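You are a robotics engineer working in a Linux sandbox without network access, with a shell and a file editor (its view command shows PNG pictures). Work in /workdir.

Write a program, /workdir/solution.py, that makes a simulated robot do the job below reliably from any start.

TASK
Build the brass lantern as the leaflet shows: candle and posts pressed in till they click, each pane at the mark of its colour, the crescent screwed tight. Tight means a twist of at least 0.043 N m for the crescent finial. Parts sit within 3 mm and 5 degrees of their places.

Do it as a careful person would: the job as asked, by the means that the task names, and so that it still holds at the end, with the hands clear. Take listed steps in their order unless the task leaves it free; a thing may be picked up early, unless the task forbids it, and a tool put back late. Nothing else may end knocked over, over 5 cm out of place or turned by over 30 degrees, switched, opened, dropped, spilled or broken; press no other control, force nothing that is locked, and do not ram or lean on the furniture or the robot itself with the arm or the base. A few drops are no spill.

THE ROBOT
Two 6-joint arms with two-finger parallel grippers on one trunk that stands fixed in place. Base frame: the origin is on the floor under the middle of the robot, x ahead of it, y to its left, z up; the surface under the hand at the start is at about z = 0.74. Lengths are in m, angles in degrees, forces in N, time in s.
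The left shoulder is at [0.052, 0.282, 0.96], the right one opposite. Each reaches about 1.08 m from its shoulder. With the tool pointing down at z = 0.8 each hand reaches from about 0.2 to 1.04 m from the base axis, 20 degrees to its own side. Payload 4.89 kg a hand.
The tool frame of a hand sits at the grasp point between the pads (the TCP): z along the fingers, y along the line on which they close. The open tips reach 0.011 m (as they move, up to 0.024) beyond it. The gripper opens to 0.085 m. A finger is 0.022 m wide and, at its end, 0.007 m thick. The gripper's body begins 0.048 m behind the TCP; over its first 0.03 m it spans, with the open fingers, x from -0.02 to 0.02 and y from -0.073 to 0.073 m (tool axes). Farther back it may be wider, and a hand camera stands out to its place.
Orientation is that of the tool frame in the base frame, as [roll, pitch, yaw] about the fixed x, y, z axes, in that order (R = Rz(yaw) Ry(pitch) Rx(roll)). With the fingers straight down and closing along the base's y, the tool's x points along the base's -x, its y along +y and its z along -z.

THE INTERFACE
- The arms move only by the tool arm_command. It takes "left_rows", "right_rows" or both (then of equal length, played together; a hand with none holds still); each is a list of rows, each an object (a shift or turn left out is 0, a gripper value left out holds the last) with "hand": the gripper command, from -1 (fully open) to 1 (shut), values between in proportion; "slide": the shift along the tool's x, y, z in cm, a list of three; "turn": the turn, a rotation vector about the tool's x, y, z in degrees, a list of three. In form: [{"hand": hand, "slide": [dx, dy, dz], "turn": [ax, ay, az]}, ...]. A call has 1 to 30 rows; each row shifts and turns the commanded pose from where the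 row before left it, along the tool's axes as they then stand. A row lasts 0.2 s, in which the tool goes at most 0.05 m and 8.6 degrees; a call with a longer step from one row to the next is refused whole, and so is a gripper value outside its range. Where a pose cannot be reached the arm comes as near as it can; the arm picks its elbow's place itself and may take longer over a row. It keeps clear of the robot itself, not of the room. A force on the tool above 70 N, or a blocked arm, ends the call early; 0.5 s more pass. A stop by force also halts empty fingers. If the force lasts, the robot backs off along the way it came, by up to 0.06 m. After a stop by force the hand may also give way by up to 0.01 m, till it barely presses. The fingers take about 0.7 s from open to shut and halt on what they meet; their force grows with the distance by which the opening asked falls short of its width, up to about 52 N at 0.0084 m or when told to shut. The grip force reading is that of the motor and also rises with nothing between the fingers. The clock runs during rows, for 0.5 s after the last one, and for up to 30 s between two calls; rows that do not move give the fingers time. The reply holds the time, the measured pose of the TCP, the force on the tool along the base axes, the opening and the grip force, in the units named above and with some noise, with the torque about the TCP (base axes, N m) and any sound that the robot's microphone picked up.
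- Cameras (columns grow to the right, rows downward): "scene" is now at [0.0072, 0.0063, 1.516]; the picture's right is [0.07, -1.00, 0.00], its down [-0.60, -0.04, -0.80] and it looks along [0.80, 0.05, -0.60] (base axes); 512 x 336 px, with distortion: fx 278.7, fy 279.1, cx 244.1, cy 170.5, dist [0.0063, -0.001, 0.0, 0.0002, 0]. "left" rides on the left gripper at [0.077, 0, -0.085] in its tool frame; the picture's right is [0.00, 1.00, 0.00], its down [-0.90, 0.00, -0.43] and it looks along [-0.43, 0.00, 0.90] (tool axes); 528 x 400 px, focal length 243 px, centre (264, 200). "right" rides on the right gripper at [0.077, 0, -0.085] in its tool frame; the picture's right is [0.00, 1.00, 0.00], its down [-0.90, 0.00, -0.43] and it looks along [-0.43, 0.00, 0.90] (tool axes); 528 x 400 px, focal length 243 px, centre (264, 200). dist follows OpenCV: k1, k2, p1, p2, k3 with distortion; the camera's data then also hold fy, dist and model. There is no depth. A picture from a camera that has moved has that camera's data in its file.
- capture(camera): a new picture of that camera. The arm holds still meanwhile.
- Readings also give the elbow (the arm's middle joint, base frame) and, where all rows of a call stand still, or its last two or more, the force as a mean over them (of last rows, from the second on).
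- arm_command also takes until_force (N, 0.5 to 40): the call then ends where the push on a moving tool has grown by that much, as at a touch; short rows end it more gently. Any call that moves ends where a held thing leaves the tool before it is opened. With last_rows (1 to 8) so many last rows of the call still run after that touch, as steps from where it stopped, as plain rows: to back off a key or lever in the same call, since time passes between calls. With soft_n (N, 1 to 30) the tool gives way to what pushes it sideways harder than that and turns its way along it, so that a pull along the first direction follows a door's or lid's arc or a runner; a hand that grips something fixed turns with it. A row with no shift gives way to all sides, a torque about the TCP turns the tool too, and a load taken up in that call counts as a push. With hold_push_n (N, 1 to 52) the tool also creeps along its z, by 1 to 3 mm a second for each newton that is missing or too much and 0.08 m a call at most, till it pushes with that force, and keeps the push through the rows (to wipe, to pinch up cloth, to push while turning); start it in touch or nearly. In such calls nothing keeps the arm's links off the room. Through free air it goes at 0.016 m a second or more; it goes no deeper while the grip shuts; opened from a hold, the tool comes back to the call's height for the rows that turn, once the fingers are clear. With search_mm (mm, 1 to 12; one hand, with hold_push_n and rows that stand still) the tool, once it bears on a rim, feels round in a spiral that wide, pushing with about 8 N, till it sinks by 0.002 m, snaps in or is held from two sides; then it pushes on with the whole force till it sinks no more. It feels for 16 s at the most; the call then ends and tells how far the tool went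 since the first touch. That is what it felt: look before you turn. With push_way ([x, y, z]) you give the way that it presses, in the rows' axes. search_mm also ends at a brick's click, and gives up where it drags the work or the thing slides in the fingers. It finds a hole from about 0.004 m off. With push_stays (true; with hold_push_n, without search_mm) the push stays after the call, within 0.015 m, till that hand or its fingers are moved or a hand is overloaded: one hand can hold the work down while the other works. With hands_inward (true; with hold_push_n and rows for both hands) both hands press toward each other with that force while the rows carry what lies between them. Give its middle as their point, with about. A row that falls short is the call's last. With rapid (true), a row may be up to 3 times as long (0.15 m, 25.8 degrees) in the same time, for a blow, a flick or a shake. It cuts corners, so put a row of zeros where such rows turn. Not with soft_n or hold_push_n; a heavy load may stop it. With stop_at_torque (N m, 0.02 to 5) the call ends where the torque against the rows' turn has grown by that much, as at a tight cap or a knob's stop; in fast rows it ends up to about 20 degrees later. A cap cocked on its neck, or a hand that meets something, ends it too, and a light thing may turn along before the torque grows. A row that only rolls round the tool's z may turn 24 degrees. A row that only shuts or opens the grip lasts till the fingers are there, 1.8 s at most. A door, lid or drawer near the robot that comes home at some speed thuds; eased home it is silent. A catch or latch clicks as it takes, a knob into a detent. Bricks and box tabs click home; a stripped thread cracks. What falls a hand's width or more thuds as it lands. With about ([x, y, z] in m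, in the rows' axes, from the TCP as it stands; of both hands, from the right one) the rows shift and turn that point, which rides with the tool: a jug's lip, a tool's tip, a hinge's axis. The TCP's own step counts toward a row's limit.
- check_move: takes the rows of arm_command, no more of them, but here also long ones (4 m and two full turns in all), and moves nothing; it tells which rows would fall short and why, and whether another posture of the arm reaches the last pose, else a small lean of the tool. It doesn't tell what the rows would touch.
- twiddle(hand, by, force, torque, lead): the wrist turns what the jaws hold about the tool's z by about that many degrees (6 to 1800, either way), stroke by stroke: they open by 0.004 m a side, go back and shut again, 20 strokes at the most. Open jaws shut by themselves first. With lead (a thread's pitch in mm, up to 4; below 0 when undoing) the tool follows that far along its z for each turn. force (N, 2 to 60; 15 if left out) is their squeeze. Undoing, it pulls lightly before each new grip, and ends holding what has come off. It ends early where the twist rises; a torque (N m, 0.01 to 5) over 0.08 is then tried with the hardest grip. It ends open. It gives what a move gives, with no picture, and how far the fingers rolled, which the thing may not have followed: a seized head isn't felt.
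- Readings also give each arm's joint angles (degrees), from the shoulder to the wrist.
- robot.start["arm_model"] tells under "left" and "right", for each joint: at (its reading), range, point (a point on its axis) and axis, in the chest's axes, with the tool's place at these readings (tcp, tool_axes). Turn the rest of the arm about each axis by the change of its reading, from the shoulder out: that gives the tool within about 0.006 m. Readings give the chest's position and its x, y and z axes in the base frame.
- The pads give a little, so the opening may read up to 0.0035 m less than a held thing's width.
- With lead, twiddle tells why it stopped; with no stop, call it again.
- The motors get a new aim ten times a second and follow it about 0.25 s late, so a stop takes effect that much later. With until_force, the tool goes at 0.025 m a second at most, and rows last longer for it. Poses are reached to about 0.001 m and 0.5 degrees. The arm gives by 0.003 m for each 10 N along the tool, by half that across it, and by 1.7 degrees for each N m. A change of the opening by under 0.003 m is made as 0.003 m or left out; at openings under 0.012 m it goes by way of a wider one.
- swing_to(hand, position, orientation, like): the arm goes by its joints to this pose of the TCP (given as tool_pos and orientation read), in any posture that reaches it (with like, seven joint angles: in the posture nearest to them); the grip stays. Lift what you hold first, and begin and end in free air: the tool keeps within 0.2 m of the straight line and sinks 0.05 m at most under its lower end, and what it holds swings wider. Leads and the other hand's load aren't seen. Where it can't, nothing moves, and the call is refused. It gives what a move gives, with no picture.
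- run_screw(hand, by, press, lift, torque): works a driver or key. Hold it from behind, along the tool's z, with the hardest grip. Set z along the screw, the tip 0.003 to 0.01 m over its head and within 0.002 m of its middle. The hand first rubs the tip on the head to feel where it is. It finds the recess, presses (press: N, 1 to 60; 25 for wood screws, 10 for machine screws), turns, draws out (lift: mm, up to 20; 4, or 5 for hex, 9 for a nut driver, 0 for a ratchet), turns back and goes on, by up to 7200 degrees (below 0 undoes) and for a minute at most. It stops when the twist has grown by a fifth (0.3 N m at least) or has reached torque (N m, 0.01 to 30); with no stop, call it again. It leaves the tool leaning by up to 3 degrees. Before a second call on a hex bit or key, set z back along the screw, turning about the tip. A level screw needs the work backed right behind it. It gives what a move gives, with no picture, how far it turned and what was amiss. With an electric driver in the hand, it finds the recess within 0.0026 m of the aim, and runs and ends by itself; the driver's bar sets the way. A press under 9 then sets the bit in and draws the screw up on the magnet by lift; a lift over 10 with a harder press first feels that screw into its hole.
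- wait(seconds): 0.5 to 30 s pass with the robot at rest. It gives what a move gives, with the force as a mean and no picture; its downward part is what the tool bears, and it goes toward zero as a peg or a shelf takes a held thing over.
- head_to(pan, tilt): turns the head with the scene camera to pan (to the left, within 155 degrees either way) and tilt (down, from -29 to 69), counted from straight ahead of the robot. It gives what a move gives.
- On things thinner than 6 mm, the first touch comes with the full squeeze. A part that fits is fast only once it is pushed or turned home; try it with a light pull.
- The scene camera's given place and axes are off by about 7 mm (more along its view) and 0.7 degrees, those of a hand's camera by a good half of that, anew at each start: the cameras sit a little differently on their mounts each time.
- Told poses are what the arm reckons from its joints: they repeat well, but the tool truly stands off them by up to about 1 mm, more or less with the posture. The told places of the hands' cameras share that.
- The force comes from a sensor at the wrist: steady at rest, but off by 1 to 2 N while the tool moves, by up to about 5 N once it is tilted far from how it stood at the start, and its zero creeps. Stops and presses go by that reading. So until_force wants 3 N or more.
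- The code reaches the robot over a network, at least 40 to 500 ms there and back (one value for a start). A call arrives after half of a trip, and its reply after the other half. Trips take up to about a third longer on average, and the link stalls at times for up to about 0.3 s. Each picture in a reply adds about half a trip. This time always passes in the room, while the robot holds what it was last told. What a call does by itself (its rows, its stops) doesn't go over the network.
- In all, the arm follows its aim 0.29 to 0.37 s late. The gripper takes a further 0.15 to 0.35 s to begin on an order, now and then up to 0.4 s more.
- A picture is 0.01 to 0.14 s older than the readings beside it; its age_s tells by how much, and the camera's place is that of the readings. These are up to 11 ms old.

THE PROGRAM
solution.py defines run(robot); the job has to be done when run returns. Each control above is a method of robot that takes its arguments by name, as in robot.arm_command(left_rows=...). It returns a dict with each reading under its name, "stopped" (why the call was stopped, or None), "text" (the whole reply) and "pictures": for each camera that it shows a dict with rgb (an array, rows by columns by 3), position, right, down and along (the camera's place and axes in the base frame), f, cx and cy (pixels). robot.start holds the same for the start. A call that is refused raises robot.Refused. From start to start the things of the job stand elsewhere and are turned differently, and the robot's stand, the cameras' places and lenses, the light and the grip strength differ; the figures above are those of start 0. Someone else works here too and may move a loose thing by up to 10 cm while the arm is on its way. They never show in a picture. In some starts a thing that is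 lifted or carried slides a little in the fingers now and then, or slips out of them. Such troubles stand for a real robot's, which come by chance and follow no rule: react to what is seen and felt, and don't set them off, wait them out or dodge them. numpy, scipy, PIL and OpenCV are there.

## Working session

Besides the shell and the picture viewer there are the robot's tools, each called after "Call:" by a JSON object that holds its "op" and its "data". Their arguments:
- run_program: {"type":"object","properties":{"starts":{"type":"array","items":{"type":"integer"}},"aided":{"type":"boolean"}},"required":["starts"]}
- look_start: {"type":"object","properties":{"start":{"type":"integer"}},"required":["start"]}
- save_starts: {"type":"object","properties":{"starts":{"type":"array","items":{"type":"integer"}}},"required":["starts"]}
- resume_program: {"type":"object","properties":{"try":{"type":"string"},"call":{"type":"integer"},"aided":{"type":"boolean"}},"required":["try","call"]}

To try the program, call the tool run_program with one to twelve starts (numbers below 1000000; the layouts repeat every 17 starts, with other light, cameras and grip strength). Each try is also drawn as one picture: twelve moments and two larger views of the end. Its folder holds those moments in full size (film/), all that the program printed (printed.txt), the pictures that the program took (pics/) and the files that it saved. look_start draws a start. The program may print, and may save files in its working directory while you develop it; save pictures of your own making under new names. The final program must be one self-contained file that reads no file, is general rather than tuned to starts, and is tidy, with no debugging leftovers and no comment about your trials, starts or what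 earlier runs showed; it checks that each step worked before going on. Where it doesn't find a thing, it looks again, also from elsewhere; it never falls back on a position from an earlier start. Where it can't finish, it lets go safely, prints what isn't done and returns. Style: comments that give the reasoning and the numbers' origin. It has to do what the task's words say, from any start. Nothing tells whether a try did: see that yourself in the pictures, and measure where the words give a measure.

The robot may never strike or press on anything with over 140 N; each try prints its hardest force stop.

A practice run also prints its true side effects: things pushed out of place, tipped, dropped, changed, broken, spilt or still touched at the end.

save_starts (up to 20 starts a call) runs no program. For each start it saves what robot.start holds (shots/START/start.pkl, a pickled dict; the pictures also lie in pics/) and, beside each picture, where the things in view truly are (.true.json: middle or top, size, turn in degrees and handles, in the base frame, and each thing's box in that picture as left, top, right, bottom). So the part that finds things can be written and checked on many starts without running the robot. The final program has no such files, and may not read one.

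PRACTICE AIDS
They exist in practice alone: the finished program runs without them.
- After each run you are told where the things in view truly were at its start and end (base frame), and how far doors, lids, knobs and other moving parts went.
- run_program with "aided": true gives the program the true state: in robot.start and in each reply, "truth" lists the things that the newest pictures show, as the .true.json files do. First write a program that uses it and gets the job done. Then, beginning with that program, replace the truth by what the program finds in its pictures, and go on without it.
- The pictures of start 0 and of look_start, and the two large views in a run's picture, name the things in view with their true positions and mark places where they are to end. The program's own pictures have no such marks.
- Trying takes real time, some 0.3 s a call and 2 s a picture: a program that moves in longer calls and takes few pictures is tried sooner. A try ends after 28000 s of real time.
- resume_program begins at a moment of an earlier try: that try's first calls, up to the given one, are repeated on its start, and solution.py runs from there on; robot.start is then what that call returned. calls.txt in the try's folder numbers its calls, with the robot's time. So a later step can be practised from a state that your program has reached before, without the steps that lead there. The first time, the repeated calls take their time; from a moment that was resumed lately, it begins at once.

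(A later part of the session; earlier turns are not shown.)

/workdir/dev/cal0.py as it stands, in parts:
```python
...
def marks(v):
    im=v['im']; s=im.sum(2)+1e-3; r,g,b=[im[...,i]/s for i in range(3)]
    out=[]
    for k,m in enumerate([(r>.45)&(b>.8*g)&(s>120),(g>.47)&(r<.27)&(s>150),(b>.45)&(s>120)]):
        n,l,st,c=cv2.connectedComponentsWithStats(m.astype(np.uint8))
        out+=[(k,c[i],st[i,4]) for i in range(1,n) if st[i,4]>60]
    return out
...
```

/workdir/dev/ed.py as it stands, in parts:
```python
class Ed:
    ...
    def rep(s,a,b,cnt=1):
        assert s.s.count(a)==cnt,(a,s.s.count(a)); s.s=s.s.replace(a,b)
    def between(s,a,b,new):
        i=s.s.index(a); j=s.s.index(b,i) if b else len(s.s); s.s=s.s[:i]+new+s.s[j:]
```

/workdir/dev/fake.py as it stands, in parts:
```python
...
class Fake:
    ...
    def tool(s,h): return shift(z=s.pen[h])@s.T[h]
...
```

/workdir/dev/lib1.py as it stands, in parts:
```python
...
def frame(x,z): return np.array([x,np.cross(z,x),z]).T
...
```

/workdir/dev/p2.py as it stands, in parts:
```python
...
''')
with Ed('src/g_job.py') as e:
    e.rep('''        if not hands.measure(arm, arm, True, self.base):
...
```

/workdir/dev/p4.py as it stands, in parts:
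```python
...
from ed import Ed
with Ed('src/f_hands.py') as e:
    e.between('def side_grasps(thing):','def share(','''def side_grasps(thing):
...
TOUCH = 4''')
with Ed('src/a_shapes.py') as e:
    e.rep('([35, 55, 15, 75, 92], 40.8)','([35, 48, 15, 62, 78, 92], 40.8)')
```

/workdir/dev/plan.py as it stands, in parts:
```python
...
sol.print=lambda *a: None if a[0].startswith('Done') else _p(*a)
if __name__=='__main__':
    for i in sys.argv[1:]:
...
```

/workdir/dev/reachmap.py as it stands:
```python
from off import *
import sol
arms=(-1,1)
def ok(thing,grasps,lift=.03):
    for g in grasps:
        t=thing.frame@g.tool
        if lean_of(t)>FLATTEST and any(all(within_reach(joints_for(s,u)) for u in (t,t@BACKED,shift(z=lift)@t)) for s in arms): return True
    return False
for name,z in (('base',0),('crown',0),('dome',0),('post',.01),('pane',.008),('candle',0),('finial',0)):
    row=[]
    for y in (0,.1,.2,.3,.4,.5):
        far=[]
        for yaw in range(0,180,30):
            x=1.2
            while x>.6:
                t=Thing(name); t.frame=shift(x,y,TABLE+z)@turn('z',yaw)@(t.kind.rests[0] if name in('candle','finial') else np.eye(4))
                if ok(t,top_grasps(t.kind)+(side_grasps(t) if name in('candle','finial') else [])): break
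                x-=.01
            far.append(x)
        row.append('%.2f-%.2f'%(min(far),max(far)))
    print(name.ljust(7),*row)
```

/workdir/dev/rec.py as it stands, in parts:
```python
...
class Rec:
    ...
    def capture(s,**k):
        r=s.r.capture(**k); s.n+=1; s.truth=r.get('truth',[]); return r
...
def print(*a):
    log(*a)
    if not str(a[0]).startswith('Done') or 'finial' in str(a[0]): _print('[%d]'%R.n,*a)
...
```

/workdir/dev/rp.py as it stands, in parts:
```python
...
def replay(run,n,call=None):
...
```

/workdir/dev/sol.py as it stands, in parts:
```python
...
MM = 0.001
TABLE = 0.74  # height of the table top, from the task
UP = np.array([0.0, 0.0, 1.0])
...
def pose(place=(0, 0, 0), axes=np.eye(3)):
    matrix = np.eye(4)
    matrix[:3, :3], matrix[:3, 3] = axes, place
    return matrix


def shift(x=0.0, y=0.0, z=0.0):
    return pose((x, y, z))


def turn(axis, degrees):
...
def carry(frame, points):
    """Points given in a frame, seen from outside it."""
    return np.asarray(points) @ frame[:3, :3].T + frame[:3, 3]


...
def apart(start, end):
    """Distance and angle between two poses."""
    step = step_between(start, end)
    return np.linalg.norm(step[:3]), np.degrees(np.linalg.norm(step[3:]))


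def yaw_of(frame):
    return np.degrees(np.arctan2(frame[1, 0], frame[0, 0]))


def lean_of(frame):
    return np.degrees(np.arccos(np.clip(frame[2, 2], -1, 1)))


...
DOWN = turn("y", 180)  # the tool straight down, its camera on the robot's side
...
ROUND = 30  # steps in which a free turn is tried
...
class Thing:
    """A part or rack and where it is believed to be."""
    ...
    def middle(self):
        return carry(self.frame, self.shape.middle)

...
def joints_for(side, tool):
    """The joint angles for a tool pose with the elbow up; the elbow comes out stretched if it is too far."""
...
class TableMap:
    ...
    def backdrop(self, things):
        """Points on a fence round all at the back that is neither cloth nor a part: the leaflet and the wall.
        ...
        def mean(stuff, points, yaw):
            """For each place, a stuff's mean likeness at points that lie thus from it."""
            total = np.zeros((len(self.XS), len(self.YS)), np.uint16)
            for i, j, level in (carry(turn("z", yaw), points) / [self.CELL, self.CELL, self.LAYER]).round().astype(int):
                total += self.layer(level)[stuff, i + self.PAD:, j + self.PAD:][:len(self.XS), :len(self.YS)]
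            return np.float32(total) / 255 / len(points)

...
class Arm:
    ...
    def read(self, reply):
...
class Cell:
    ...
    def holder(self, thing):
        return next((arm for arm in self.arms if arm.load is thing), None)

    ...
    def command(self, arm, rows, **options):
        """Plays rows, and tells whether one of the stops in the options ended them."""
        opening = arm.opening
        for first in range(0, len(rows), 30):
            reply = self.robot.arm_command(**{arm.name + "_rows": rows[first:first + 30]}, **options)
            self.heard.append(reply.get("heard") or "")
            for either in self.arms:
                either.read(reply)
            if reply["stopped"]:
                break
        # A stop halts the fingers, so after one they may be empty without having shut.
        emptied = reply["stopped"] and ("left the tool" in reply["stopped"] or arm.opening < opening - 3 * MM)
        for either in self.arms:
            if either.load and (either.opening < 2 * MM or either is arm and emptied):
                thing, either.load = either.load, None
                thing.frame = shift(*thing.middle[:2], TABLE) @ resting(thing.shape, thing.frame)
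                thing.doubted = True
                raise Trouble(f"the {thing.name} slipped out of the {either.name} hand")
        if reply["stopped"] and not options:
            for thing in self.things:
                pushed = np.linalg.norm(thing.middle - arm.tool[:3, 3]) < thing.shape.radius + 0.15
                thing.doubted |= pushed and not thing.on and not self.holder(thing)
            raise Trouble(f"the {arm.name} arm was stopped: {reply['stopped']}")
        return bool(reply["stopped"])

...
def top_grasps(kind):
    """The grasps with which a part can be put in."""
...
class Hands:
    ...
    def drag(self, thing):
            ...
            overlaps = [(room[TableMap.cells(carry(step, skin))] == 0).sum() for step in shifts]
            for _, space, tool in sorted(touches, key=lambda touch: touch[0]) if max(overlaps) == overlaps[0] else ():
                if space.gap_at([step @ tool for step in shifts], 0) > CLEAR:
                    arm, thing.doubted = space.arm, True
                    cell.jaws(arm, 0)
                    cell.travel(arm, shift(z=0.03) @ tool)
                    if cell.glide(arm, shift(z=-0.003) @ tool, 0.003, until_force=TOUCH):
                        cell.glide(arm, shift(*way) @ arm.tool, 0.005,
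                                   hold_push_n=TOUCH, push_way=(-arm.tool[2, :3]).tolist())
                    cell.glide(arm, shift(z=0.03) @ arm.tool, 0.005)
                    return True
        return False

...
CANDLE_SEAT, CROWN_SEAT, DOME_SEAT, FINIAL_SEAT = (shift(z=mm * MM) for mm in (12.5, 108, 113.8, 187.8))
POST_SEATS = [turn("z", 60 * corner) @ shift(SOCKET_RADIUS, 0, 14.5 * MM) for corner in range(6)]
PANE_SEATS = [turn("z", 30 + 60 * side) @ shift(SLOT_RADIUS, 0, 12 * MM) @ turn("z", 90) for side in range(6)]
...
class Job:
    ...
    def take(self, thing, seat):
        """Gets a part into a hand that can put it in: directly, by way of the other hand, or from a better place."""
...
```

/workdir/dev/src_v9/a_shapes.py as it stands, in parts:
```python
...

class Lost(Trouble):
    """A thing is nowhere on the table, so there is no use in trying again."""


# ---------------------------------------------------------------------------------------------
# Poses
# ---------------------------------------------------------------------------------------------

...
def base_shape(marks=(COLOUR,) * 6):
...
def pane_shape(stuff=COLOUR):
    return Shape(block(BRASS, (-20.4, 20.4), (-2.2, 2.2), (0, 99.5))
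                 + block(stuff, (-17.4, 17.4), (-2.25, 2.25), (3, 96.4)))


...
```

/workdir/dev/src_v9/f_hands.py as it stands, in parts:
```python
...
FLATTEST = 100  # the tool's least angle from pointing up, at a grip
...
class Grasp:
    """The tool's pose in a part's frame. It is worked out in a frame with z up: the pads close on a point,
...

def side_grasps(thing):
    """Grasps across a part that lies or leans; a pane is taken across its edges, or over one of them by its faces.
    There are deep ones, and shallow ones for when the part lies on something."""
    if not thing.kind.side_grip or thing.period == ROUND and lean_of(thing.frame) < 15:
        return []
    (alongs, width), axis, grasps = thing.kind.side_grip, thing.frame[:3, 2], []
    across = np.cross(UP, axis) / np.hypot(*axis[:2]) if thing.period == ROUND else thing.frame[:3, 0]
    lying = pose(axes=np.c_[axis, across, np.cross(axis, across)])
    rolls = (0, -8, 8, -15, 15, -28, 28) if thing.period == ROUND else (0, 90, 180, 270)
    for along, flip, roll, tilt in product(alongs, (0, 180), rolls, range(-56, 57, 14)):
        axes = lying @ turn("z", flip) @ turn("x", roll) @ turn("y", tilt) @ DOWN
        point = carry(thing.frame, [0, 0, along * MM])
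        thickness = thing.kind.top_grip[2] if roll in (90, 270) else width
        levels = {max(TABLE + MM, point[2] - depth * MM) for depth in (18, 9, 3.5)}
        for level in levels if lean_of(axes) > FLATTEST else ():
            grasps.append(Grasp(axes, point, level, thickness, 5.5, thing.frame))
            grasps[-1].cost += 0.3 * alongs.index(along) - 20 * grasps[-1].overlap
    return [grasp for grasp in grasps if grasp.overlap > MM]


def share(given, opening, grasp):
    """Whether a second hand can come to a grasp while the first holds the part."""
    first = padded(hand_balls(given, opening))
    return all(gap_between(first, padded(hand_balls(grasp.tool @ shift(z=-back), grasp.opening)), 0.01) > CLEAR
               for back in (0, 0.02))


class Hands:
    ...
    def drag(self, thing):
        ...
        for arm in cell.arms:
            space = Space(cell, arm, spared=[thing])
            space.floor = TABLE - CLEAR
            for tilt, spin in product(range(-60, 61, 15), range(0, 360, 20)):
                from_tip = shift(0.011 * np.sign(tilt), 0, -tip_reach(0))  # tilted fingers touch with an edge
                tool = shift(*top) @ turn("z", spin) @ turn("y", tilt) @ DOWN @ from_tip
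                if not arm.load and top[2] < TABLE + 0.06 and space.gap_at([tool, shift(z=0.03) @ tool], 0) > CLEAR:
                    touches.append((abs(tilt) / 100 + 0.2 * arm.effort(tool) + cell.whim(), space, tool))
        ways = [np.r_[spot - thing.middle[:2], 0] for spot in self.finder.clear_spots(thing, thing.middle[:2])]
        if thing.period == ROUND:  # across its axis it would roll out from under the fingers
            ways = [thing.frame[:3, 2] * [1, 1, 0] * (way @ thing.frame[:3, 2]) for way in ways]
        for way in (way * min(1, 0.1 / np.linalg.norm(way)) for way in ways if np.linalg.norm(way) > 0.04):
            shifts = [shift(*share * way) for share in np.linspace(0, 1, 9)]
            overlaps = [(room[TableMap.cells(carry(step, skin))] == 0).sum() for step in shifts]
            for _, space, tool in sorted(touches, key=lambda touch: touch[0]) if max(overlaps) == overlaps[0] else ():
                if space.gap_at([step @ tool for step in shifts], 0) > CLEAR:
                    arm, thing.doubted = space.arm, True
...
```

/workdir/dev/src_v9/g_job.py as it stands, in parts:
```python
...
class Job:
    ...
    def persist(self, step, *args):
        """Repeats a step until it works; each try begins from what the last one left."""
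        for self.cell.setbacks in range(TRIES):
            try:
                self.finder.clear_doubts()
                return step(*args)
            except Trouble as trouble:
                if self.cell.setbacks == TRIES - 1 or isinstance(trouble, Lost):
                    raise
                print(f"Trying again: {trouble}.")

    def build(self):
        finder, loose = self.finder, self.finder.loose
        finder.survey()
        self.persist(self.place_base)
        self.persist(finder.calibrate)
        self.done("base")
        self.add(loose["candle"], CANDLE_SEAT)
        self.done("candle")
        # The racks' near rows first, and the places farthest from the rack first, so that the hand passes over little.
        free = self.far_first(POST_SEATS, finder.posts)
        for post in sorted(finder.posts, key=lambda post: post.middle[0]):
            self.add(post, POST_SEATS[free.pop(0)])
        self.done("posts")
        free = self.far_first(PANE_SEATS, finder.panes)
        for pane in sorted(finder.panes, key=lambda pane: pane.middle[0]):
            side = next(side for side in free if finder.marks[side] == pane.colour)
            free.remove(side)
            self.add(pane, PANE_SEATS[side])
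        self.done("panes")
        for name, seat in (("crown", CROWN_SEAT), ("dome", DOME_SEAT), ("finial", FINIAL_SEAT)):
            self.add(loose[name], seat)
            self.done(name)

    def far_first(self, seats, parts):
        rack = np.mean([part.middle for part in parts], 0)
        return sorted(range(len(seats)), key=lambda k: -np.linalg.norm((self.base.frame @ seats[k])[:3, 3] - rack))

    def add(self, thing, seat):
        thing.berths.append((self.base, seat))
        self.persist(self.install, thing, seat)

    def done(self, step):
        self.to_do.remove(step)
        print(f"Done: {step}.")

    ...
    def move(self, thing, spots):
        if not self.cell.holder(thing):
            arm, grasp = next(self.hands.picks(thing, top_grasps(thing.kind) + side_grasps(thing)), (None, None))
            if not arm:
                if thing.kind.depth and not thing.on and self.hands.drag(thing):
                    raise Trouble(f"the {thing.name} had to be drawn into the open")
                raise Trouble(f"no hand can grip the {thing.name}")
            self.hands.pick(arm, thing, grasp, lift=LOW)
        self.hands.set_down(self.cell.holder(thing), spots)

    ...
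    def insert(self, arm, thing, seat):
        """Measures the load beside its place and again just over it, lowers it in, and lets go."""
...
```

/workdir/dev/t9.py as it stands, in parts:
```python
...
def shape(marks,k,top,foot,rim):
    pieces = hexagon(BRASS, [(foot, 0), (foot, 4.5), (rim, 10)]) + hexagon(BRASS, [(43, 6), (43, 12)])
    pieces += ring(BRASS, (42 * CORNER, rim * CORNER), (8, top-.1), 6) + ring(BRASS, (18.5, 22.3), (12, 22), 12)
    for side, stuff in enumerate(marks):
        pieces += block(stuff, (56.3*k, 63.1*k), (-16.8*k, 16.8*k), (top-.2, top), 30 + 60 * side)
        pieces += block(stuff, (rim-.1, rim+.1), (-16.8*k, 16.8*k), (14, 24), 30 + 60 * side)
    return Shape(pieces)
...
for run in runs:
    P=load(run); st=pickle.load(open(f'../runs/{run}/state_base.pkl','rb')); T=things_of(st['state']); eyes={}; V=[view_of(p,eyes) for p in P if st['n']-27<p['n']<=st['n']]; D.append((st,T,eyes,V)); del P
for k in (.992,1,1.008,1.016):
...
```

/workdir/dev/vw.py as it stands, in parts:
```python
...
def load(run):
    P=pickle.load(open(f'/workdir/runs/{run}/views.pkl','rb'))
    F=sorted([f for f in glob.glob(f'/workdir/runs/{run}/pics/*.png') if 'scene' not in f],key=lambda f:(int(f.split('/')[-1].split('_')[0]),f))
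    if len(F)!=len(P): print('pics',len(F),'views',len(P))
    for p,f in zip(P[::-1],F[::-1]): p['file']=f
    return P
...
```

```bash
cd /workdir/dev; export OMP_NUM_THREADS=1 OPENBLAS_NUM_THREADS=1; cat > zoo.py <<'EOF'
# is there a way to take a part from poses in which it may land?  zoo.py RUN n kind [filter]
from rp import *
import sol
class Got(Exception): pass
def got(how):
    def f(*a,**k): raise Got(how(*a,**k) if callable(how) else how)
    return f
def outcome(job,thing,seat):
    c,h=job.cell,job.hands
    h.pick=got(lambda arm,t,g,lift=None:('move ' if lift else 'top ' if any(g is x for x in top_grasps(t.kind)) else 'side ')+'%s lean %.0f ov %.0f w %.0f'%(arm.name[0],180-lean_of(t.frame@g.tool),g.overlap*1e3,g.width*1e3))
    c.jaws=lambda *a:None; c.travel=lambda *a:None; G=[]
    def glide(arm,goal,*a,**k):
        if 'hold_push_n' in k: raise Got('DRAG %s'%((goal[:2,3]-arm.tool[:2,3])*1e3).round())
        return True
    c.glide=glide
    try: job.take(thing,seat)
    except Got as e: return str(e)
    except Trouble as e: return 'FAIL '+str(e)
def M(x=0,y=0,z=0): return shift(x*MM,y*MM,z*MM)
def lean(edge,h,ang,t,L):
    """foot on the table, lying over an edge at distance `edge` along -y and height h"""
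    return M(0,-edge-h/np.tan(np.radians(ang))-t*np.sin(np.radians(ang)),t*np.cos(np.radians(ang)))@turn('x',ang-90)
def zoo(job,kind):
    f=job.finder; rack=job.cell.things[2 if kind=='pane' else 1]; B=job.base.frame
    R=rack.frame if rack.frame[0,1]>0 else rack.frame@turn('z',180)   # -y faces the robot
    Z=[]
    if kind=='pane':
        for y in (-32,32):
            for x in (-45,0,45): Z.append(('edge in groove %d %d'%(x,y),R@M(x-50,y,28.4)@turn('y',90)))
            for a in (15,35,60): Z.append(('slant in groove %d %d'%(a,y),R@M(0,y,8+20.4*np.sin(np.radians(a)))@turn('y',a)))
        for a,y in ((0,0),(0,-25),(90,-22),(45,-25)): Z.append(('flat on rack %d %d'%(a,y),R@M(0,y,28.2)@turn('z',a)@M(-50)@turn('x',90)@turn('y',90)))
        Z.append(('on rack against far row',R@M(0,-25,27)@turn('x',-33)))
        for s,e in ((0,55),(90,100),(-90,100),(180,55)):
            for a in (17,35,65): Z.append(('leans on rack %d %d'%(s,a),R@turn('z',s)@lean(e,26,a,2.2,99.5)))
            Z.append(('long edge leans on rack %d'%s,R@turn('z',s)@lean(e,26,50,2.2,40)@M(-50,0,20.4)@turn('y',90)))
            for g in (1,12): Z.append(('beside rack %d gap %d'%(s,g),R@turn('z',s)@M(-50,-e-g-20.4,2.2)@turn('x',90)@turn('y',90)))
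        for s in range(0,360,120):
            for a in (22,60): Z.append(('leans on base %d %d'%(s,a),B@turn('z',s)@lean(66,28,a,2.2,99.5)))
            Z.append(('beside base %d'%s,B@turn('z',s)@M(-50,-70-20.4,2.2)@turn('x',90)@turn('y',90)))
            Z.append(('inside base %d'%s,B@turn('z',s)@M(0,-26,13)@turn('x',25)))
    else:
        t={'post':6.7,'candle':18,'finial':11.75}[kind]; L={'post':113,'candle':63,'finial':49}[kind]
        lie=turn('y',90) if kind!='finial' else turn('z',-90)@turn('x',-102)
        for a,y in ((0,0),(0,-25),(90,-15),(45,-25)): Z.append(('on rack %d %d'%(a,y),R@M(0,y,23.5+t)@turn('z',a)@M(-L/2)@lie))
        for s,e in ((0,50),(90,80),(-90,80),(180,50)):
            for a in (15,35,65) if kind=='post' else (): Z.append(('leans on rack %d %d'%(s,a),R@turn('z',s)@lean(e,23.5,a,t,L)))
            for g in (0,8): Z.append(('beside rack %d gap %d'%(s,g),R@turn('z',s)@M(-L/2,-e-g-t,t)@lie))
            Z.append(('foot to rack %d'%s,R@turn('z',s)@M(0,-e-1,t)@turn('z',-90)@lie))
        for s in range(0,360,120):
            for a in (20,60) if kind=='post' else (): Z.append(('leans on base %d %d'%(s,a),B@turn('z',s)@lean(66,28,a,t,L)))
            Z.append(('beside base %d'%s,B@turn('z',s)@M(-L/2,-69-t,t)@lie))
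            if kind=='post':
                Z.append(('across base %d'%s,B@turn('z',s)@M(-56,-32,28+t)@lie))
                Z.append(('inside base %d'%s,B@turn('z',s)@M(-22,-30,16)@turn('y',75)))
        x0=job.cell.backdrop[job.cell.backdrop[:,2]<TABLE+.005]; x0=x0[abs(x0[:,1])<.15][:,0].min()
        for y in (0,-.08,.15):
            for a in (90,-90,0,180,45): 
                T=Thing(kind,turn('z',a)@M(-L/2,0,t)@lie); far=carry(T.frame,T.shape.corners)[:,0].max()
                Z.append(('leaflet %.2f y %.2f %d'%(x0,y,a),shift(x0+.003-far,y,TABLE)@T.frame))
        for y in (0,.3):
            for a in (90,0,180): Z.append(('near edge y %.1f %d'%(y,a),shift(.515+(L/2*MM if a!=90 else 0),y,TABLE)@turn('z',a)@M(-L/2,0,t)@lie))
    return Z
if __name__=='__main__':
    run,n,kind=sys.argv[1],int(sys.argv[2]),sys.argv[3]; job=replay(run,n); c=job.cell
    for a in c.arms:
        a.load=None; a.tool=a.home; a.joints=joints_for(a.side,a.home); a.opening=.085
    thing=min((t for t in c.things if t.name==kind and t.on is not job.base),key=lambda t:(t.on is not None,t.middle[0])); thing.on=None
    taken=[t.frame for t in c.things if t.name==kind and t.on is job.base]
    seat=next(s for s in {'pane':PANE_SEATS,'post':POST_SEATS,'candle':[CANDLE_SEAT],'finial':[FINIAL_SEAT]}[kind] if all(apart(job.base.frame@s,f)[0]>.01 for f in taken))
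    every=list(c.things)
    for name,F in zoo(job,kind):
        if len(sys.argv)>4 and sys.argv[4] not in name: continue
        thing.frame=F; thing.doubted=False; tree=cKDTree(carry(F,thing.shape.core)); t0=time.time()
        hit=[o for o in every if o is not thing and tree.query(carry(o.frame,o.shape.skin))[0].min()<(.002 if o.name in('pane','post') and o.on is not job.base else .0012)]
        if any('rack' not in o.name and o.name!='base' and (not o.on or o.on is job.base) for o in hit): print(name.ljust(30),'(blocked by %s)'%hit[-1].name); continue
        c.things[:]=[o for o in every if o not in hit or not o.on]
        print(name.ljust(30),outcome(job,thing,seat),'%.0fs'%(time.time()-t0),flush=True)
EOF
(timeout 550 python zoo.py 034_start106 372 pane > /tmp/z1.txt 2>&1 &); grep -n "pick post" ../runs/034_start110/log.txt | head -3 | cut -c1-80; timeout 500 python zoo.py 034_start110 150 post > /tmp/z2.txt 2>&1; sleep 20; paste /tmp/z1.txt /tmp/z2.txt | expand -t 72
```

```text
27:[145 269s] pick post left tilt 0 w 12.9 [] F [ 1.3  0.5 -0.6]
32:[179 331s] pick post left tilt 0 w 12.9 [] F [ 0.6  0.8 -0.9]
37:[211 393s] pick post left tilt 0 w 12.9 [] F [ 0.3  0.6 -0.6]
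edge in groove -45 -32         DRAG [-98. -18.] 6s                      on rack 0 0                    FAIL no hand can grip the post 11s
edge in groove 0 -32           DRAG [-100.    9.] 6s                    on rack 0 -25                  DRAG [ 55. -83.] 18s
edge in groove 45 -32          DRAG [-95.  32.] 5s                      on rack 90 -15                 side l lean 28 ov 4 w 13 4s
slant in groove 15 -32         top r lean 15 ov 18 w 4 0s               on rack 45 -25                 side l lean 0 ov 3 w 13 0s
slant in groove 35 -32         top r lean 23 ov 16 w 4 0s               leans on rack 0 15             side l lean 1 ov 14 w 13 0s
slant in groove 60 -32         move r lean 2 ov 9 w 4 4s                leans on rack 0 35             side l lean 35 ov 3 w 13 1s
edge in groove -45 32          DRAG [15. 99.] 7s                        leans on rack 0 65             top l lean 12 ov 24 w 13 0s
edge in groove 0 32            DRAG [ 96. -27.] 4s                      beside rack 0 gap 0            FAIL no hand can grip the post 2s
edge in groove 45 32           DRAG [100.  -8.] 5s                      beside rack 0 gap 8            DRAG [ 55. -83.] 2s
slant in groove 15 32          top r lean 15 ov 18 w 4 0s               foot to rack 0                 side l lean 14 ov 3 w 13 0s
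slant in groove 35 32          top r lean 23 ov 16 w 4 0s               leans on rack 90 15            side l lean 1 ov 14 w 13 0s
slant in groove 60 32          side r lean 16 ov 6 w 4 0s               leans on rack 90 35            side l lean 7 ov 14 w 13 2s
flat on rack 0 0               FAIL no hand can grip the pane 43s       leans on rack 90 65            side l lean 23 ov 5 w 13 1s
flat on rack 0 -25             DRAG [-100.    8.] 4s                    beside rack 90 gap 0           FAIL no hand can grip the post 2s
flat on rack 90 -22            side r lean 42 ov 2 w 41 1s              beside rack 90 gap 8           DRAG [43. 28.] 2s
flat on rack 45 -25            DRAG [-100.    8.] 4s                    foot to rack 90                side l lean 0 ov 6 w 13 0s
on rack against far row        side r lean 43 ov 14 w 41 1s             leans on rack -90 15           side l lean 1 ov 14 w 13 0s
leans on rack 0 17             side r lean 3 ov 11 w 41 0s              leans on rack -90 35           side l lean 35 ov 3 w 13 2s
leans on rack 0 35             side r lean 7 ov 8 w 41 1s               leans on rack -90 65           side l lean 23 ov 5 w 13 1s
leans on rack 0 65             move r lean 9 ov 2 w 41 2s               beside rack -90 gap 0          FAIL no hand can grip the post 2s
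long edge leans on rack 0      DRAG [-99.  16.] 2s                      beside rack -90 gap 8          DRAG [-83. -55.] 2s
beside rack 0 gap 1            DRAG [-98.  19.] 1s                      foot to rack -90               side l lean 0 ov 6 w 13 0s
beside rack 0 gap 12           DRAG [-97.  23.] 1s                      leans on rack 180 15           side l lean 1 ov 14 w 13 0s
leans on rack 90 17            side r lean 3 ov 11 w 41 0s              leans on rack 180 35           side l lean 7 ov 14 w 13 3s
leans on rack 90 35            side r lean 7 ov 8 w 41 1s               leans on rack 180 65           top l lean 16 ov 24 w 13 0s
leans on rack 90 65            top r lean 25 ov 18 w 4 0s               beside rack 180 gap 0          FAIL no hand can grip the post 2s
long edge leans on rack 90     DRAG [ 29. -96.] 3s                      beside rack 180 gap 8          FAIL no hand can grip the post 2s
beside rack 90 gap 1           DRAG [98. 19.] 1s                        foot to rack 180               side l lean 14 ov 3 w 13 0s
beside rack 90 gap 12          DRAG [96. 27.] 1s                        leans on base 0 20             side r lean 6 ov 16 w 13 1s
leans on rack -90 17           side r lean 3 ov 11 w 41 0s              leans on base 0 60             top r lean 30 ov 26 w 13 0s
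leans on rack -90 35           side r lean 7 ov 8 w 41 1s               beside base 0                  DRAG [35. 31.] 3s
leans on rack -90 65           top r lean 25 ov 18 w 4 0s               across base 0                  side r lean 0 ov 3 w 13 5s
long edge leans on rack -90    DRAG [23. 97.] 2s                        inside base 0                  move r lean 1 ov 3 w 13 16s
beside rack -90 gap 1          DRAG [24. 97.] 1s                        leans on base 120 20           side l lean 6 ov 16 w 13 1s
beside rack -90 gap 12         DRAG [25. 97.] 1s                        leans on base 120 60           top l lean 30 ov 26 w 13 0s
leans on rack 180 17           side r lean 3 ov 8 w 41 0s               beside base 120                DRAG [ 95. -31.] 2s
leans on rack 180 35           side r lean 7 ov 8 w 41 0s               across base 120                side l lean 0 ov 3 w 13 5s
leans on rack 180 65           move r lean 9 ov 2 w 41 1s               inside base 120                move l lean 1 ov 3 w 13 14s
long edge leans on rack 180    FAIL no hand can grip the pane 2s        leans on base 240 20           side r lean 6 ov 16 w 13 0s
beside rack 180 gap 1          DRAG [ 86. -52.] 1s                      leans on base 240 60           top r lean 18 ov 24 w 13 0s
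beside rack 180 gap 12         DRAG [  5. 100.] 1s                      beside base 240                DRAG [-9. 43.] 3s
leans on base 0 22             side r lean 8 ov 13 w 41 0s              across base 240                side l lean 0 ov 3 w 13 7s
leans on base 0 60             side r lean 46 ov 2 w 41 1s              inside base 240                move r lean 1 ov 3 w 13 21s
beside base 0                  DRAG [-58. -81.] 1s                      leaflet 1.16 y 0.00 90         FAIL no hand can grip the post 1s
inside base 0                  top r lean 25 ov 18 w 4 0s               leaflet 1.16 y 0.00 -90        FAIL no hand can grip the post 1s
leans on base 120 22           side l lean 8 ov 13 w 41 0s              leaflet 1.16 y 0.00 0          FAIL no hand can grip the post 0s
leans on base 120 60           top l lean 30 ov 18 w 4 0s               leaflet 1.16 y 0.00 180        FAIL no hand can grip the post 1s
beside base 120                DRAG [54. 84.] 2s                        leaflet 1.16 y 0.00 45         FAIL no hand can grip the post 1s
inside base 120                top l lean 25 ov 18 w 4 0s               leaflet 1.16 y -0.08 90        FAIL no hand can grip the post 1s
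leans on base 240 22           side r lean 8 ov 13 w 41 0s              leaflet 1.16 y -0.08 -90       FAIL no hand can grip the post 1s
leans on base 240 60           side l lean 46 ov 2 w 41 1s              leaflet 1.16 y -0.08 0         FAIL no hand can grip the post 1s
beside base 240                DRAG [   0. -100.] 2s                    leaflet 1.16 y -0.08 180       FAIL no hand can grip the post 0s
inside base 240                top r lean 25 ov 18 w 4 0s               leaflet 1.16 y -0.08 45        FAIL no hand can grip the post 1s
                                                                        leaflet 1.16 y 0.15 90         FAIL no hand can grip the post 1s
                                                                        leaflet 1.16 y 0.15 -90        FAIL no hand can grip the post 1s
                                                                        leaflet 1.16 y 0.15 0          FAIL no hand can grip the post 1s
                                                                        leaflet 1.16 y 0.15 180        FAIL no hand can grip the post 1s
                                                                        leaflet 1.16 y 0.15 45         FAIL no hand can grip the post 1s
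                                                                        near edge y 0.0 90             side r lean 0 ov 6 w 13 0s
                                                                        near edge y 0.0 0              side l lean 0 ov 6 w 13 0s
                                                                        near edge y 0.0 180            side l lean 0 ov 6 w 13 0s
                                                                        near edge y 0.3 90             side l lean 0 ov 6 w 13 0s
                                                                        near edge y 0.3 0              side l lean 0 ov 6 w 13 0s
                                                                        near edge y 0.3 180            side l lean 0 ov 6 w 13 0s
```

```bash
cd /workdir; export OMP_NUM_THREADS=1 OPENBLAS_NUM_THREADS=1; python - <<'EOF'
import sys; sys.path.insert(0,'dev')
from ed import Ed
with Ed('src/f_hands.py') as e:
    e.between('def side_grasps(thing):','def share(','''def side_grasps(thing):
    """Grasps across a part that lies or leans; a pane is taken across its edges, or over one of them by its faces.
    There are deep ones, and shallow ones for when the part lies on something."""
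    if not thing.kind.side_grip or thing.period == ROUND and lean_of(thing.frame) < 15:
        return []
    (alongs, width), axis, grasps = thing.kind.side_grip, thing.frame[:3, 2], []
    across = np.cross(UP, axis) / np.hypot(*axis[:2]) if thing.period == ROUND else thing.frame[:3, 0]
    lying, ways = pose(axes=np.c_[axis, across, np.cross(axis, across)]), []
    for along, flip in product(alongs, (0, 180)):
        point, rank = carry(thing.frame, [0, 0, along * MM]), alongs.index(along)
        for roll in (0, -8, 8, -15, 15, -28, 28) if thing.period == ROUND else (0, 180):
            ways.append((lying @ turn("z", flip) @ turn("x", roll), point, width, rank))
        for roll in (90, 270) if thing.name == "pane" else ():  # near the edge, as a groove may hide the middle
            upright = lying @ turn("z", flip) @ turn("x", roll)
            ways.append((upright, point + 12 * MM * upright[:3, 2], thing.kind.top_grip[2], rank))
        if thing.name == "finial":  # short enough to be taken from end to end when it lies along something
            ways.append((turn("z", yaw_of(lying) + 90 + flip), thing.middle, thing.shape.corners[:, 2].max() / MM, 3))
    for (upright, point, thickness, rank), tilt in product(ways, range(-56, 57, 14)):
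        axes = upright @ turn("y", tilt) @ DOWN
        levels = {max(TABLE + MM, point[2] - depth * MM) for depth in (18, 9, 3.5)}
        for level in levels if lean_of(axes) > FLATTEST else ():
            grasps.append(Grasp(axes, point, level, thickness, 5.5, thing.frame))
            grasps[-1].cost += 0.3 * rank - 20 * grasps[-1].overlap
    return [grasp for grasp in grasps if grasp.overlap > MM]


''')
    e.rep('''        ways = [np.r_[spot - thing.middle[:2], 0]''','''        room = cv2.dilate(room, np.ones((5, 5)))  # it may brush along what it lies against
        ways = [np.r_[spot - thing.middle[:2], 0]''')
with Ed('src/g_job.py') as e:
    e.between("        # The racks' near rows first",'        for name, seat in (("crown"','''        self.add_all(finder.posts, POST_SEATS, [None] * 6)
        self.done("posts")
        self.add_all(finder.panes, PANE_SEATS, finder.marks)
        self.done("panes")
''')
    e.between("    def far_first(self","    def add(self",'''    def add_all(self, parts, seats, marks):
        """Empties a rack: its near row first, into the seats farthest from it, so that the hand passes over little.
        A part that has fallen where it can't be got at has another turn when the others are out of the way."""
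        rack, stuck = np.mean([part.middle for part in parts], 0), []
        free = sorted(range(len(seats)), key=lambda k: -np.linalg.norm((self.base.frame @ seats[k])[:3, 3] - rack))
        for part in sorted(parts, key=lambda part: part.middle[0]):
            side = next(side for side in free if marks[side] == part.colour)
            free.remove(side)
            try:
                self.add(part, seats[side])
            except Trouble as trouble:
                if isinstance(trouble, Lost) or self.cell.holder(part):
                    raise
                stuck.append((part, seats[side]))
        for part, seat in stuck:
            self.persist(self.install, part, seat)

''')
EOF
cd dev; python - <<'EOF'
s=open('zoo.py').read()
s=s.replace("        print(name.ljust(30),outcome(job,thing,seat),'%.0fs'%(time.time()-t0),flush=True)","""        r=outcome(job,thing,seat)
        if r[:4] in('FAIL','DRAG') and kind in('post','pane') and 'rack' in name:
            c.things[:]=[o for o in every if o.name!=kind or o is thing or o.on is job.base]; r=r[:17].replace(' no hand can ','')+' / '+outcome(job,thing,seat)
        print(name.ljust(28),r[:46],flush=True)""")
s=s.replace("x0=x0[abs(x0[:,1])<.15][:,0].min()","x0=x0[abs(x0[:,1])<.15][:,0].min()\n        if x0>1.1: return Z")
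open('zoo.py','w').write(s)
EOF
(timeout 570 python zoo.py 034_start106 372 pane > /tmp/z1.txt 2>&1 &); timeout 500 python zoo.py 034_start110 150 post > /tmp/z2.txt 2>&1; timeout 200 python zoo.py 034_start211 575 finial > /tmp/z3.txt 2>&1;  grep -h "FAIL\|DRAG\|groove\|rror" /tmp/z1.txt /tmp/z2.txt; echo; cat /tmp/z3.txt
```

```text
edge in groove -45 -32       side r lean 28 ov 4 w 4
edge in groove 0 -32         DRAG [-100.    9.]
edge in groove 45 -32        DRAG [-95.  32.]
slant in groove 15 -32       top r lean 15 ov 18 w 4
slant in groove 35 -32       top r lean 23 ov 16 w 4
slant in groove 60 -32       side r lean 2 ov 3 w 4
edge in groove -45 32        side r lean 0 ov 9 w 4
edge in groove 0 32          side r lean 0 ov 9 w 4
edge in groove 45 32         side r lean 14 ov 7 w 4
slant in groove 15 32        top r lean 15 ov 18 w 4
slant in groove 35 32        top r lean 23 ov 16 w 4
slant in groove 60 32        side r lean 2 ov 9 w 4
flat on rack 0 0             FAIL / DRAG [ 97. -26.]
flat on rack 0 -25           DRAG [-100.    8. / DRAG [-100.    8.]
flat on rack 45 -25          DRAG [-95. -31.] / DRAG [-95. -31.]
long edge leans on rack 0    DRAG [-99.  16.] / DRAG [-99.  16.]
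beside rack 0 gap 1          DRAG [-98.  19.] / DRAG [-98.  19.]
beside rack 0 gap 12         DRAG [-97.  23.] / DRAG [-97.  23.]
long edge leans on rack 90   DRAG [ 29. -96.] / DRAG [96. 29.]
beside rack 90 gap 1         DRAG [96. 28.] / DRAG [94. 34.]
beside rack 90 gap 12        DRAG [95. 33.] / DRAG [92. 39.]
long edge leans on rack -90  DRAG [23. 97.] / DRAG [-98. -20.]
beside rack -90 gap 1        DRAG [24. 97.] / DRAG [-96. -27.]
beside rack -90 gap 12       DRAG [25. 97.] / DRAG [-95. -32.]
long edge leans on rack 180  FAIL / DRAG [ 90. -43.]
beside rack 180 gap 1        DRAG [ 86. -52.] / DRAG [ 88. -47.]
beside rack 180 gap 12       DRAG [  5. 100.] / DRAG [ 86. -52.]
beside base 0                DRAG [-58. -81.]
beside base 120              DRAG [54. 84.]
beside base 240              DRAG [   0. -100.]
on rack 0 0                  FAIL / side l lean 0 ov 3 w 13
on rack 0 -25                DRAG [ 55. -83.] / side l lean 0 ov 3 w 13
beside rack 0 gap 0          FAIL / DRAG [-28.  42.]
beside rack 0 gap 8          DRAG [ 55. -83.] / DRAG [-28.  42.]
beside rack 90 gap 0         FAIL / DRAG [83. 55.]
beside rack 90 gap 8         DRAG [43. 28.] / DRAG [83. 55.]
beside rack -90 gap 0        FAIL / DRAG [83. 55.]
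beside rack -90 gap 8        DRAG [-83. -55.] / DRAG [83. 55.]
beside rack 180 gap 0        FAIL / DRAG [-28.  42.]
beside rack 180 gap 8        FAIL / DRAG [-28.  42.]
beside base 0                DRAG [75. 66.]
beside base 120              DRAG [ 95. -31.]
beside base 240              DRAG [-9. 43.]

on rack 0 0                  side l lean 2 ov 9 w 24
on rack 0 -25                side l lean 2 ov 9 w 24
on rack 90 -15               side l lean 2 ov 9 w 24
on rack 45 -25               side l lean 2 ov 9 w 24
beside rack 0 gap 0          FAIL no hand can grip the finial
beside rack 0 gap 8          move l lean 0 ov 6 w 49
foot to rack 0               DRAG [-51.   3.]
beside rack 90 gap 0         FAIL no hand can grip the finial
beside rack 90 gap 8         move r lean 14 ov 3 w 49
foot to rack 90              FAIL no hand can grip the finial
beside rack -90 gap 0        DRAG [-43.   2.]
beside rack -90 gap 8        move l lean 0 ov 6 w 49
foot to rack -90             DRAG [  6. 100.]
beside rack 180 gap 0        DRAG [  6. 100.]
beside rack 180 gap 8        move l lean 0 ov 6 w 49
foot to rack 180             DRAG [47. -3.]
beside base 0                DRAG [83. 56.]
beside base 120              DRAG [ 90. -44.]
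beside base 240              DRAG [  4. -56.]
leaflet 1.10 y 0.00 90       FAIL no hand can grip the finial
leaflet 1.10 y 0.00 -90      FAIL no hand can grip the finial
leaflet 1.10 y 0.00 0        FAIL no hand can grip the finial
leaflet 1.10 y 0.00 180      FAIL no hand can grip the finial
leaflet 1.10 y 0.00 45       FAIL no hand can grip the finial
leaflet 1.10 y -0.08 90      FAIL no hand can grip the finial
leaflet 1.10 y -0.08 -90     FAIL no hand can grip the finial
leaflet 1.10 y -0.08 0       FAIL no hand can grip the finial
leaflet 1.10 y -0.08 180     FAIL no hand can grip the finial
leaflet 1.10 y -0.08 45      side r lean 44 ov 3 w 24
leaflet 1.10 y 0.15 90       DRAG [ 0. 95.]
leaflet 1.10 y 0.15 -90      DRAG [ 0. 94.]
leaflet 1.10 y 0.15 0        side l lean 30 ov 5 w 24
leaflet 1.10 y 0.15 180      DRAG [-100.    0.]
leaflet 1.10 y 0.15 45       DRAG [-41. -41.]
near edge y 0.0 90           side r lean 2 ov 10 w 24
near edge y 0.0 0            side l lean 2 ov 10 w 24
near edge y 0.0 180          side l lean 2 ov 10 w 24
near edge y 0.3 90           side l lean 2 ov 10 w 24
near edge y 0.3 0            side l lean 2 ov 10 w 24
near edge y 0.3 180          side l lean 2 ov 10 w 24
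```

```bash
cd /workdir; export OMP_NUM_THREADS=1 OPENBLAS_NUM_THREADS=1; python - <<'EOF'
import sys; sys.path.insert(0,'dev')
from ed import Ed
with Ed('src/a_shapes.py') as e:
    e.rep('''class Lost(Trouble):
    """A thing is nowhere on the table, so there is no use in trying again."""
''','''class Lost(Trouble):
    """A thing is nowhere on the table, so there is no use in trying again."""


class BoxedIn(Trouble):
    """A part has fallen where its fellows in the rack keep the hands from it."""
''')
with Ed('src/g_job.py') as e:
    e.rep("isinstance(trouble, Lost):\n                    raise\n                print","isinstance(trouble, (Lost, BoxedIn)):\n                    raise\n                print")
    e.rep('''        A part that has fallen where it can't be got at has another turn when the others are out of the way."""
        rack, stuck =''','''        A part that the others box in comes last."""
        rack, last =''')
    e.rep('''            except Trouble as trouble:
                if isinstance(trouble, Lost) or self.cell.holder(part):
                    raise
                stuck.append((part, seats[side]))
        for part, seat in stuck:
''','''            except BoxedIn:
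                last.append((part, seats[side]))
        for part, seat in last:
''')
    e.rep('''            if not arm:
                if thing.kind.depth and not thing.on and''','''            if not arm:
                if any(other.kind is thing.kind and other.on not in (None, self.base)
                       and 0 < np.linalg.norm(other.middle - thing.middle) < 0.15 for other in self.cell.things):
                    raise BoxedIn(f"the {thing.name} is boxed in")
                if thing.kind.depth and not thing.on and''')
with Ed('src/f_hands.py') as e:
    e.rep("product(ways, range(-56, 57, 14))","product(ways, range(-70, 71, 14))")
EOF
cat > dev/mkresume.py <<'EOF'
# mkresume.py RUN n  -> dev/resume.py : embeds what the program knew at that moment; define go_on(job) in a further dev file
from rp import *
import base64,zlib
run,n=sys.argv[1],int(sys.argv[2]); job=replay(run,n); c=job.cell; P=[p for p in job.P if p['n']<=n]
S=dict(state=P[-1]['state'],marks=pickle.load(open(f'../runs/{run}/state_base.pkl','rb'))['marks'],eyes={p['h']:(p['mount'].tolist(),[float(x) for x in p['hue']]) for p in P},
       backdrop=c.backdrop.round(3).tolist(),to_edge=(c.to_edge*1e3).astype(np.uint8 if c.to_edge.max()<.255 else np.uint16).tolist(),lr=(float(c.left),float(c.right)))
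S['state']=[(a,None if b is None else int(b),F.tolist(),on,bool(d)) for a,b,F,on,d in S['state']]; S['marks']=[int(m) for m in S['marks']]
open('resume.py','w').write('''
import base64,zlib,json
S=json.loads(zlib.decompress(base64.b64decode(%r)))
_init=Job.__init__
def init(self,robot):
    robot.start=dict(robot.start,pictures={h:robot.capture(camera=h)['pictures'][h] for h in ('left','right')}); _init(self,robot); c=self.cell; f=self.finder
    for t,(nm,col,F,on,d) in zip(c.things,S['state']):
        t.frame,t.on,t.colour,t.doubted=np.array(F),c.things[on] if on is not None else None,col,False
        if col: t.shape=pane_shape(col)
        t.home=t.clicked=t.on is self.base
    f.marks=S['marks']; self.base.shape,self.base.period=base_shape(tuple(f.marks)),360
    for a in c.arms: a.eye.mount,a.eye.cloth_hue=np.array(S['eyes'][a.name][0]),S['eyes'][a.name][1]
    c.floor,c.backdrop,c.to_edge,(c.left,c.right)=TABLE,np.array(S['backdrop']),np.array(S['to_edge'])*MM,S['lr']
Job.__init__=init; Job.build=lambda self:go_on(self)
'''%base64.b64encode(zlib.compress(json.dumps(S).encode())).decode())
EOF
sed -i '2s/.*/from rp import *\nimport json/' dev/mkresume.py; cd dev; python mkresume.py 034_start211 575; ls -la resume.py; python reachmap.py | tail -2; cd ..; python dev/sheet.py 030_start211 672 700 | cut -c1-300; sed -n 660,705p runs/030_start211/calls.txt | sed 's/arm_command/a/;s/capture/C/' | tr '\n' ';'
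```

```text
-rw-r--r-- 1 agent agent 106658 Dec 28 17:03 resume.py
candle  1.00-1.07 1.02-1.10 1.06-1.13 1.08-1.15 1.08-1.16 1.07-1.15
finial  1.00-1.03 1.02-1.06 1.06-1.09 1.07-1.11 1.07-1.12 1.07-1.11
[(673, '733_left.png'), (682, '742_right.png'), (684, '744_right.png'), (686, '746_left.png'), (695, '756_right.png'), (697, '758_right.png'), (699, '760_left.png')]
660 1297.8 s C;661 1301.7 s a;662 1306.6 s a;663 1309.6 s a;664 1311.9 s a;665 1316.9 s a;666 1320.5 s a;667 1322.6 s a;668 1322.8 s C;669 1324.8 s a;670 1325.0 s C;671 1329.4 s a;672 1331.4 s a;673 1331.6 s C;674 1334.1 s a;675 1336.1 s a;676 1339.3 s a;677 1341.6 s a;678 1345.7 s a;679 1350.5 s a;680 1354.0 s a;681 1355.8 s a;682 1356.0 s C;683 1358.1 s a;684 1358.3 s C;685 1362.7 s a;686 1362.9 s C;687 1365.2 s a;688 1371.1 s a;689 1374.1 s a;690 1376.1 s a;691 1380.2 s a;692 1386.4 s a;693 1390.8 s a;694 1393.6 s a;695 1393.8 s C;696 1395.9 s a;697 1396.1 s C;698 1400.4 s a;699 1400.6 s C;700 1404.0 s a;701 1406.0 s a;702 1409.0 s a;703 1411.1 s a;704 1415.2 s a;705 1420.1 s a;
```

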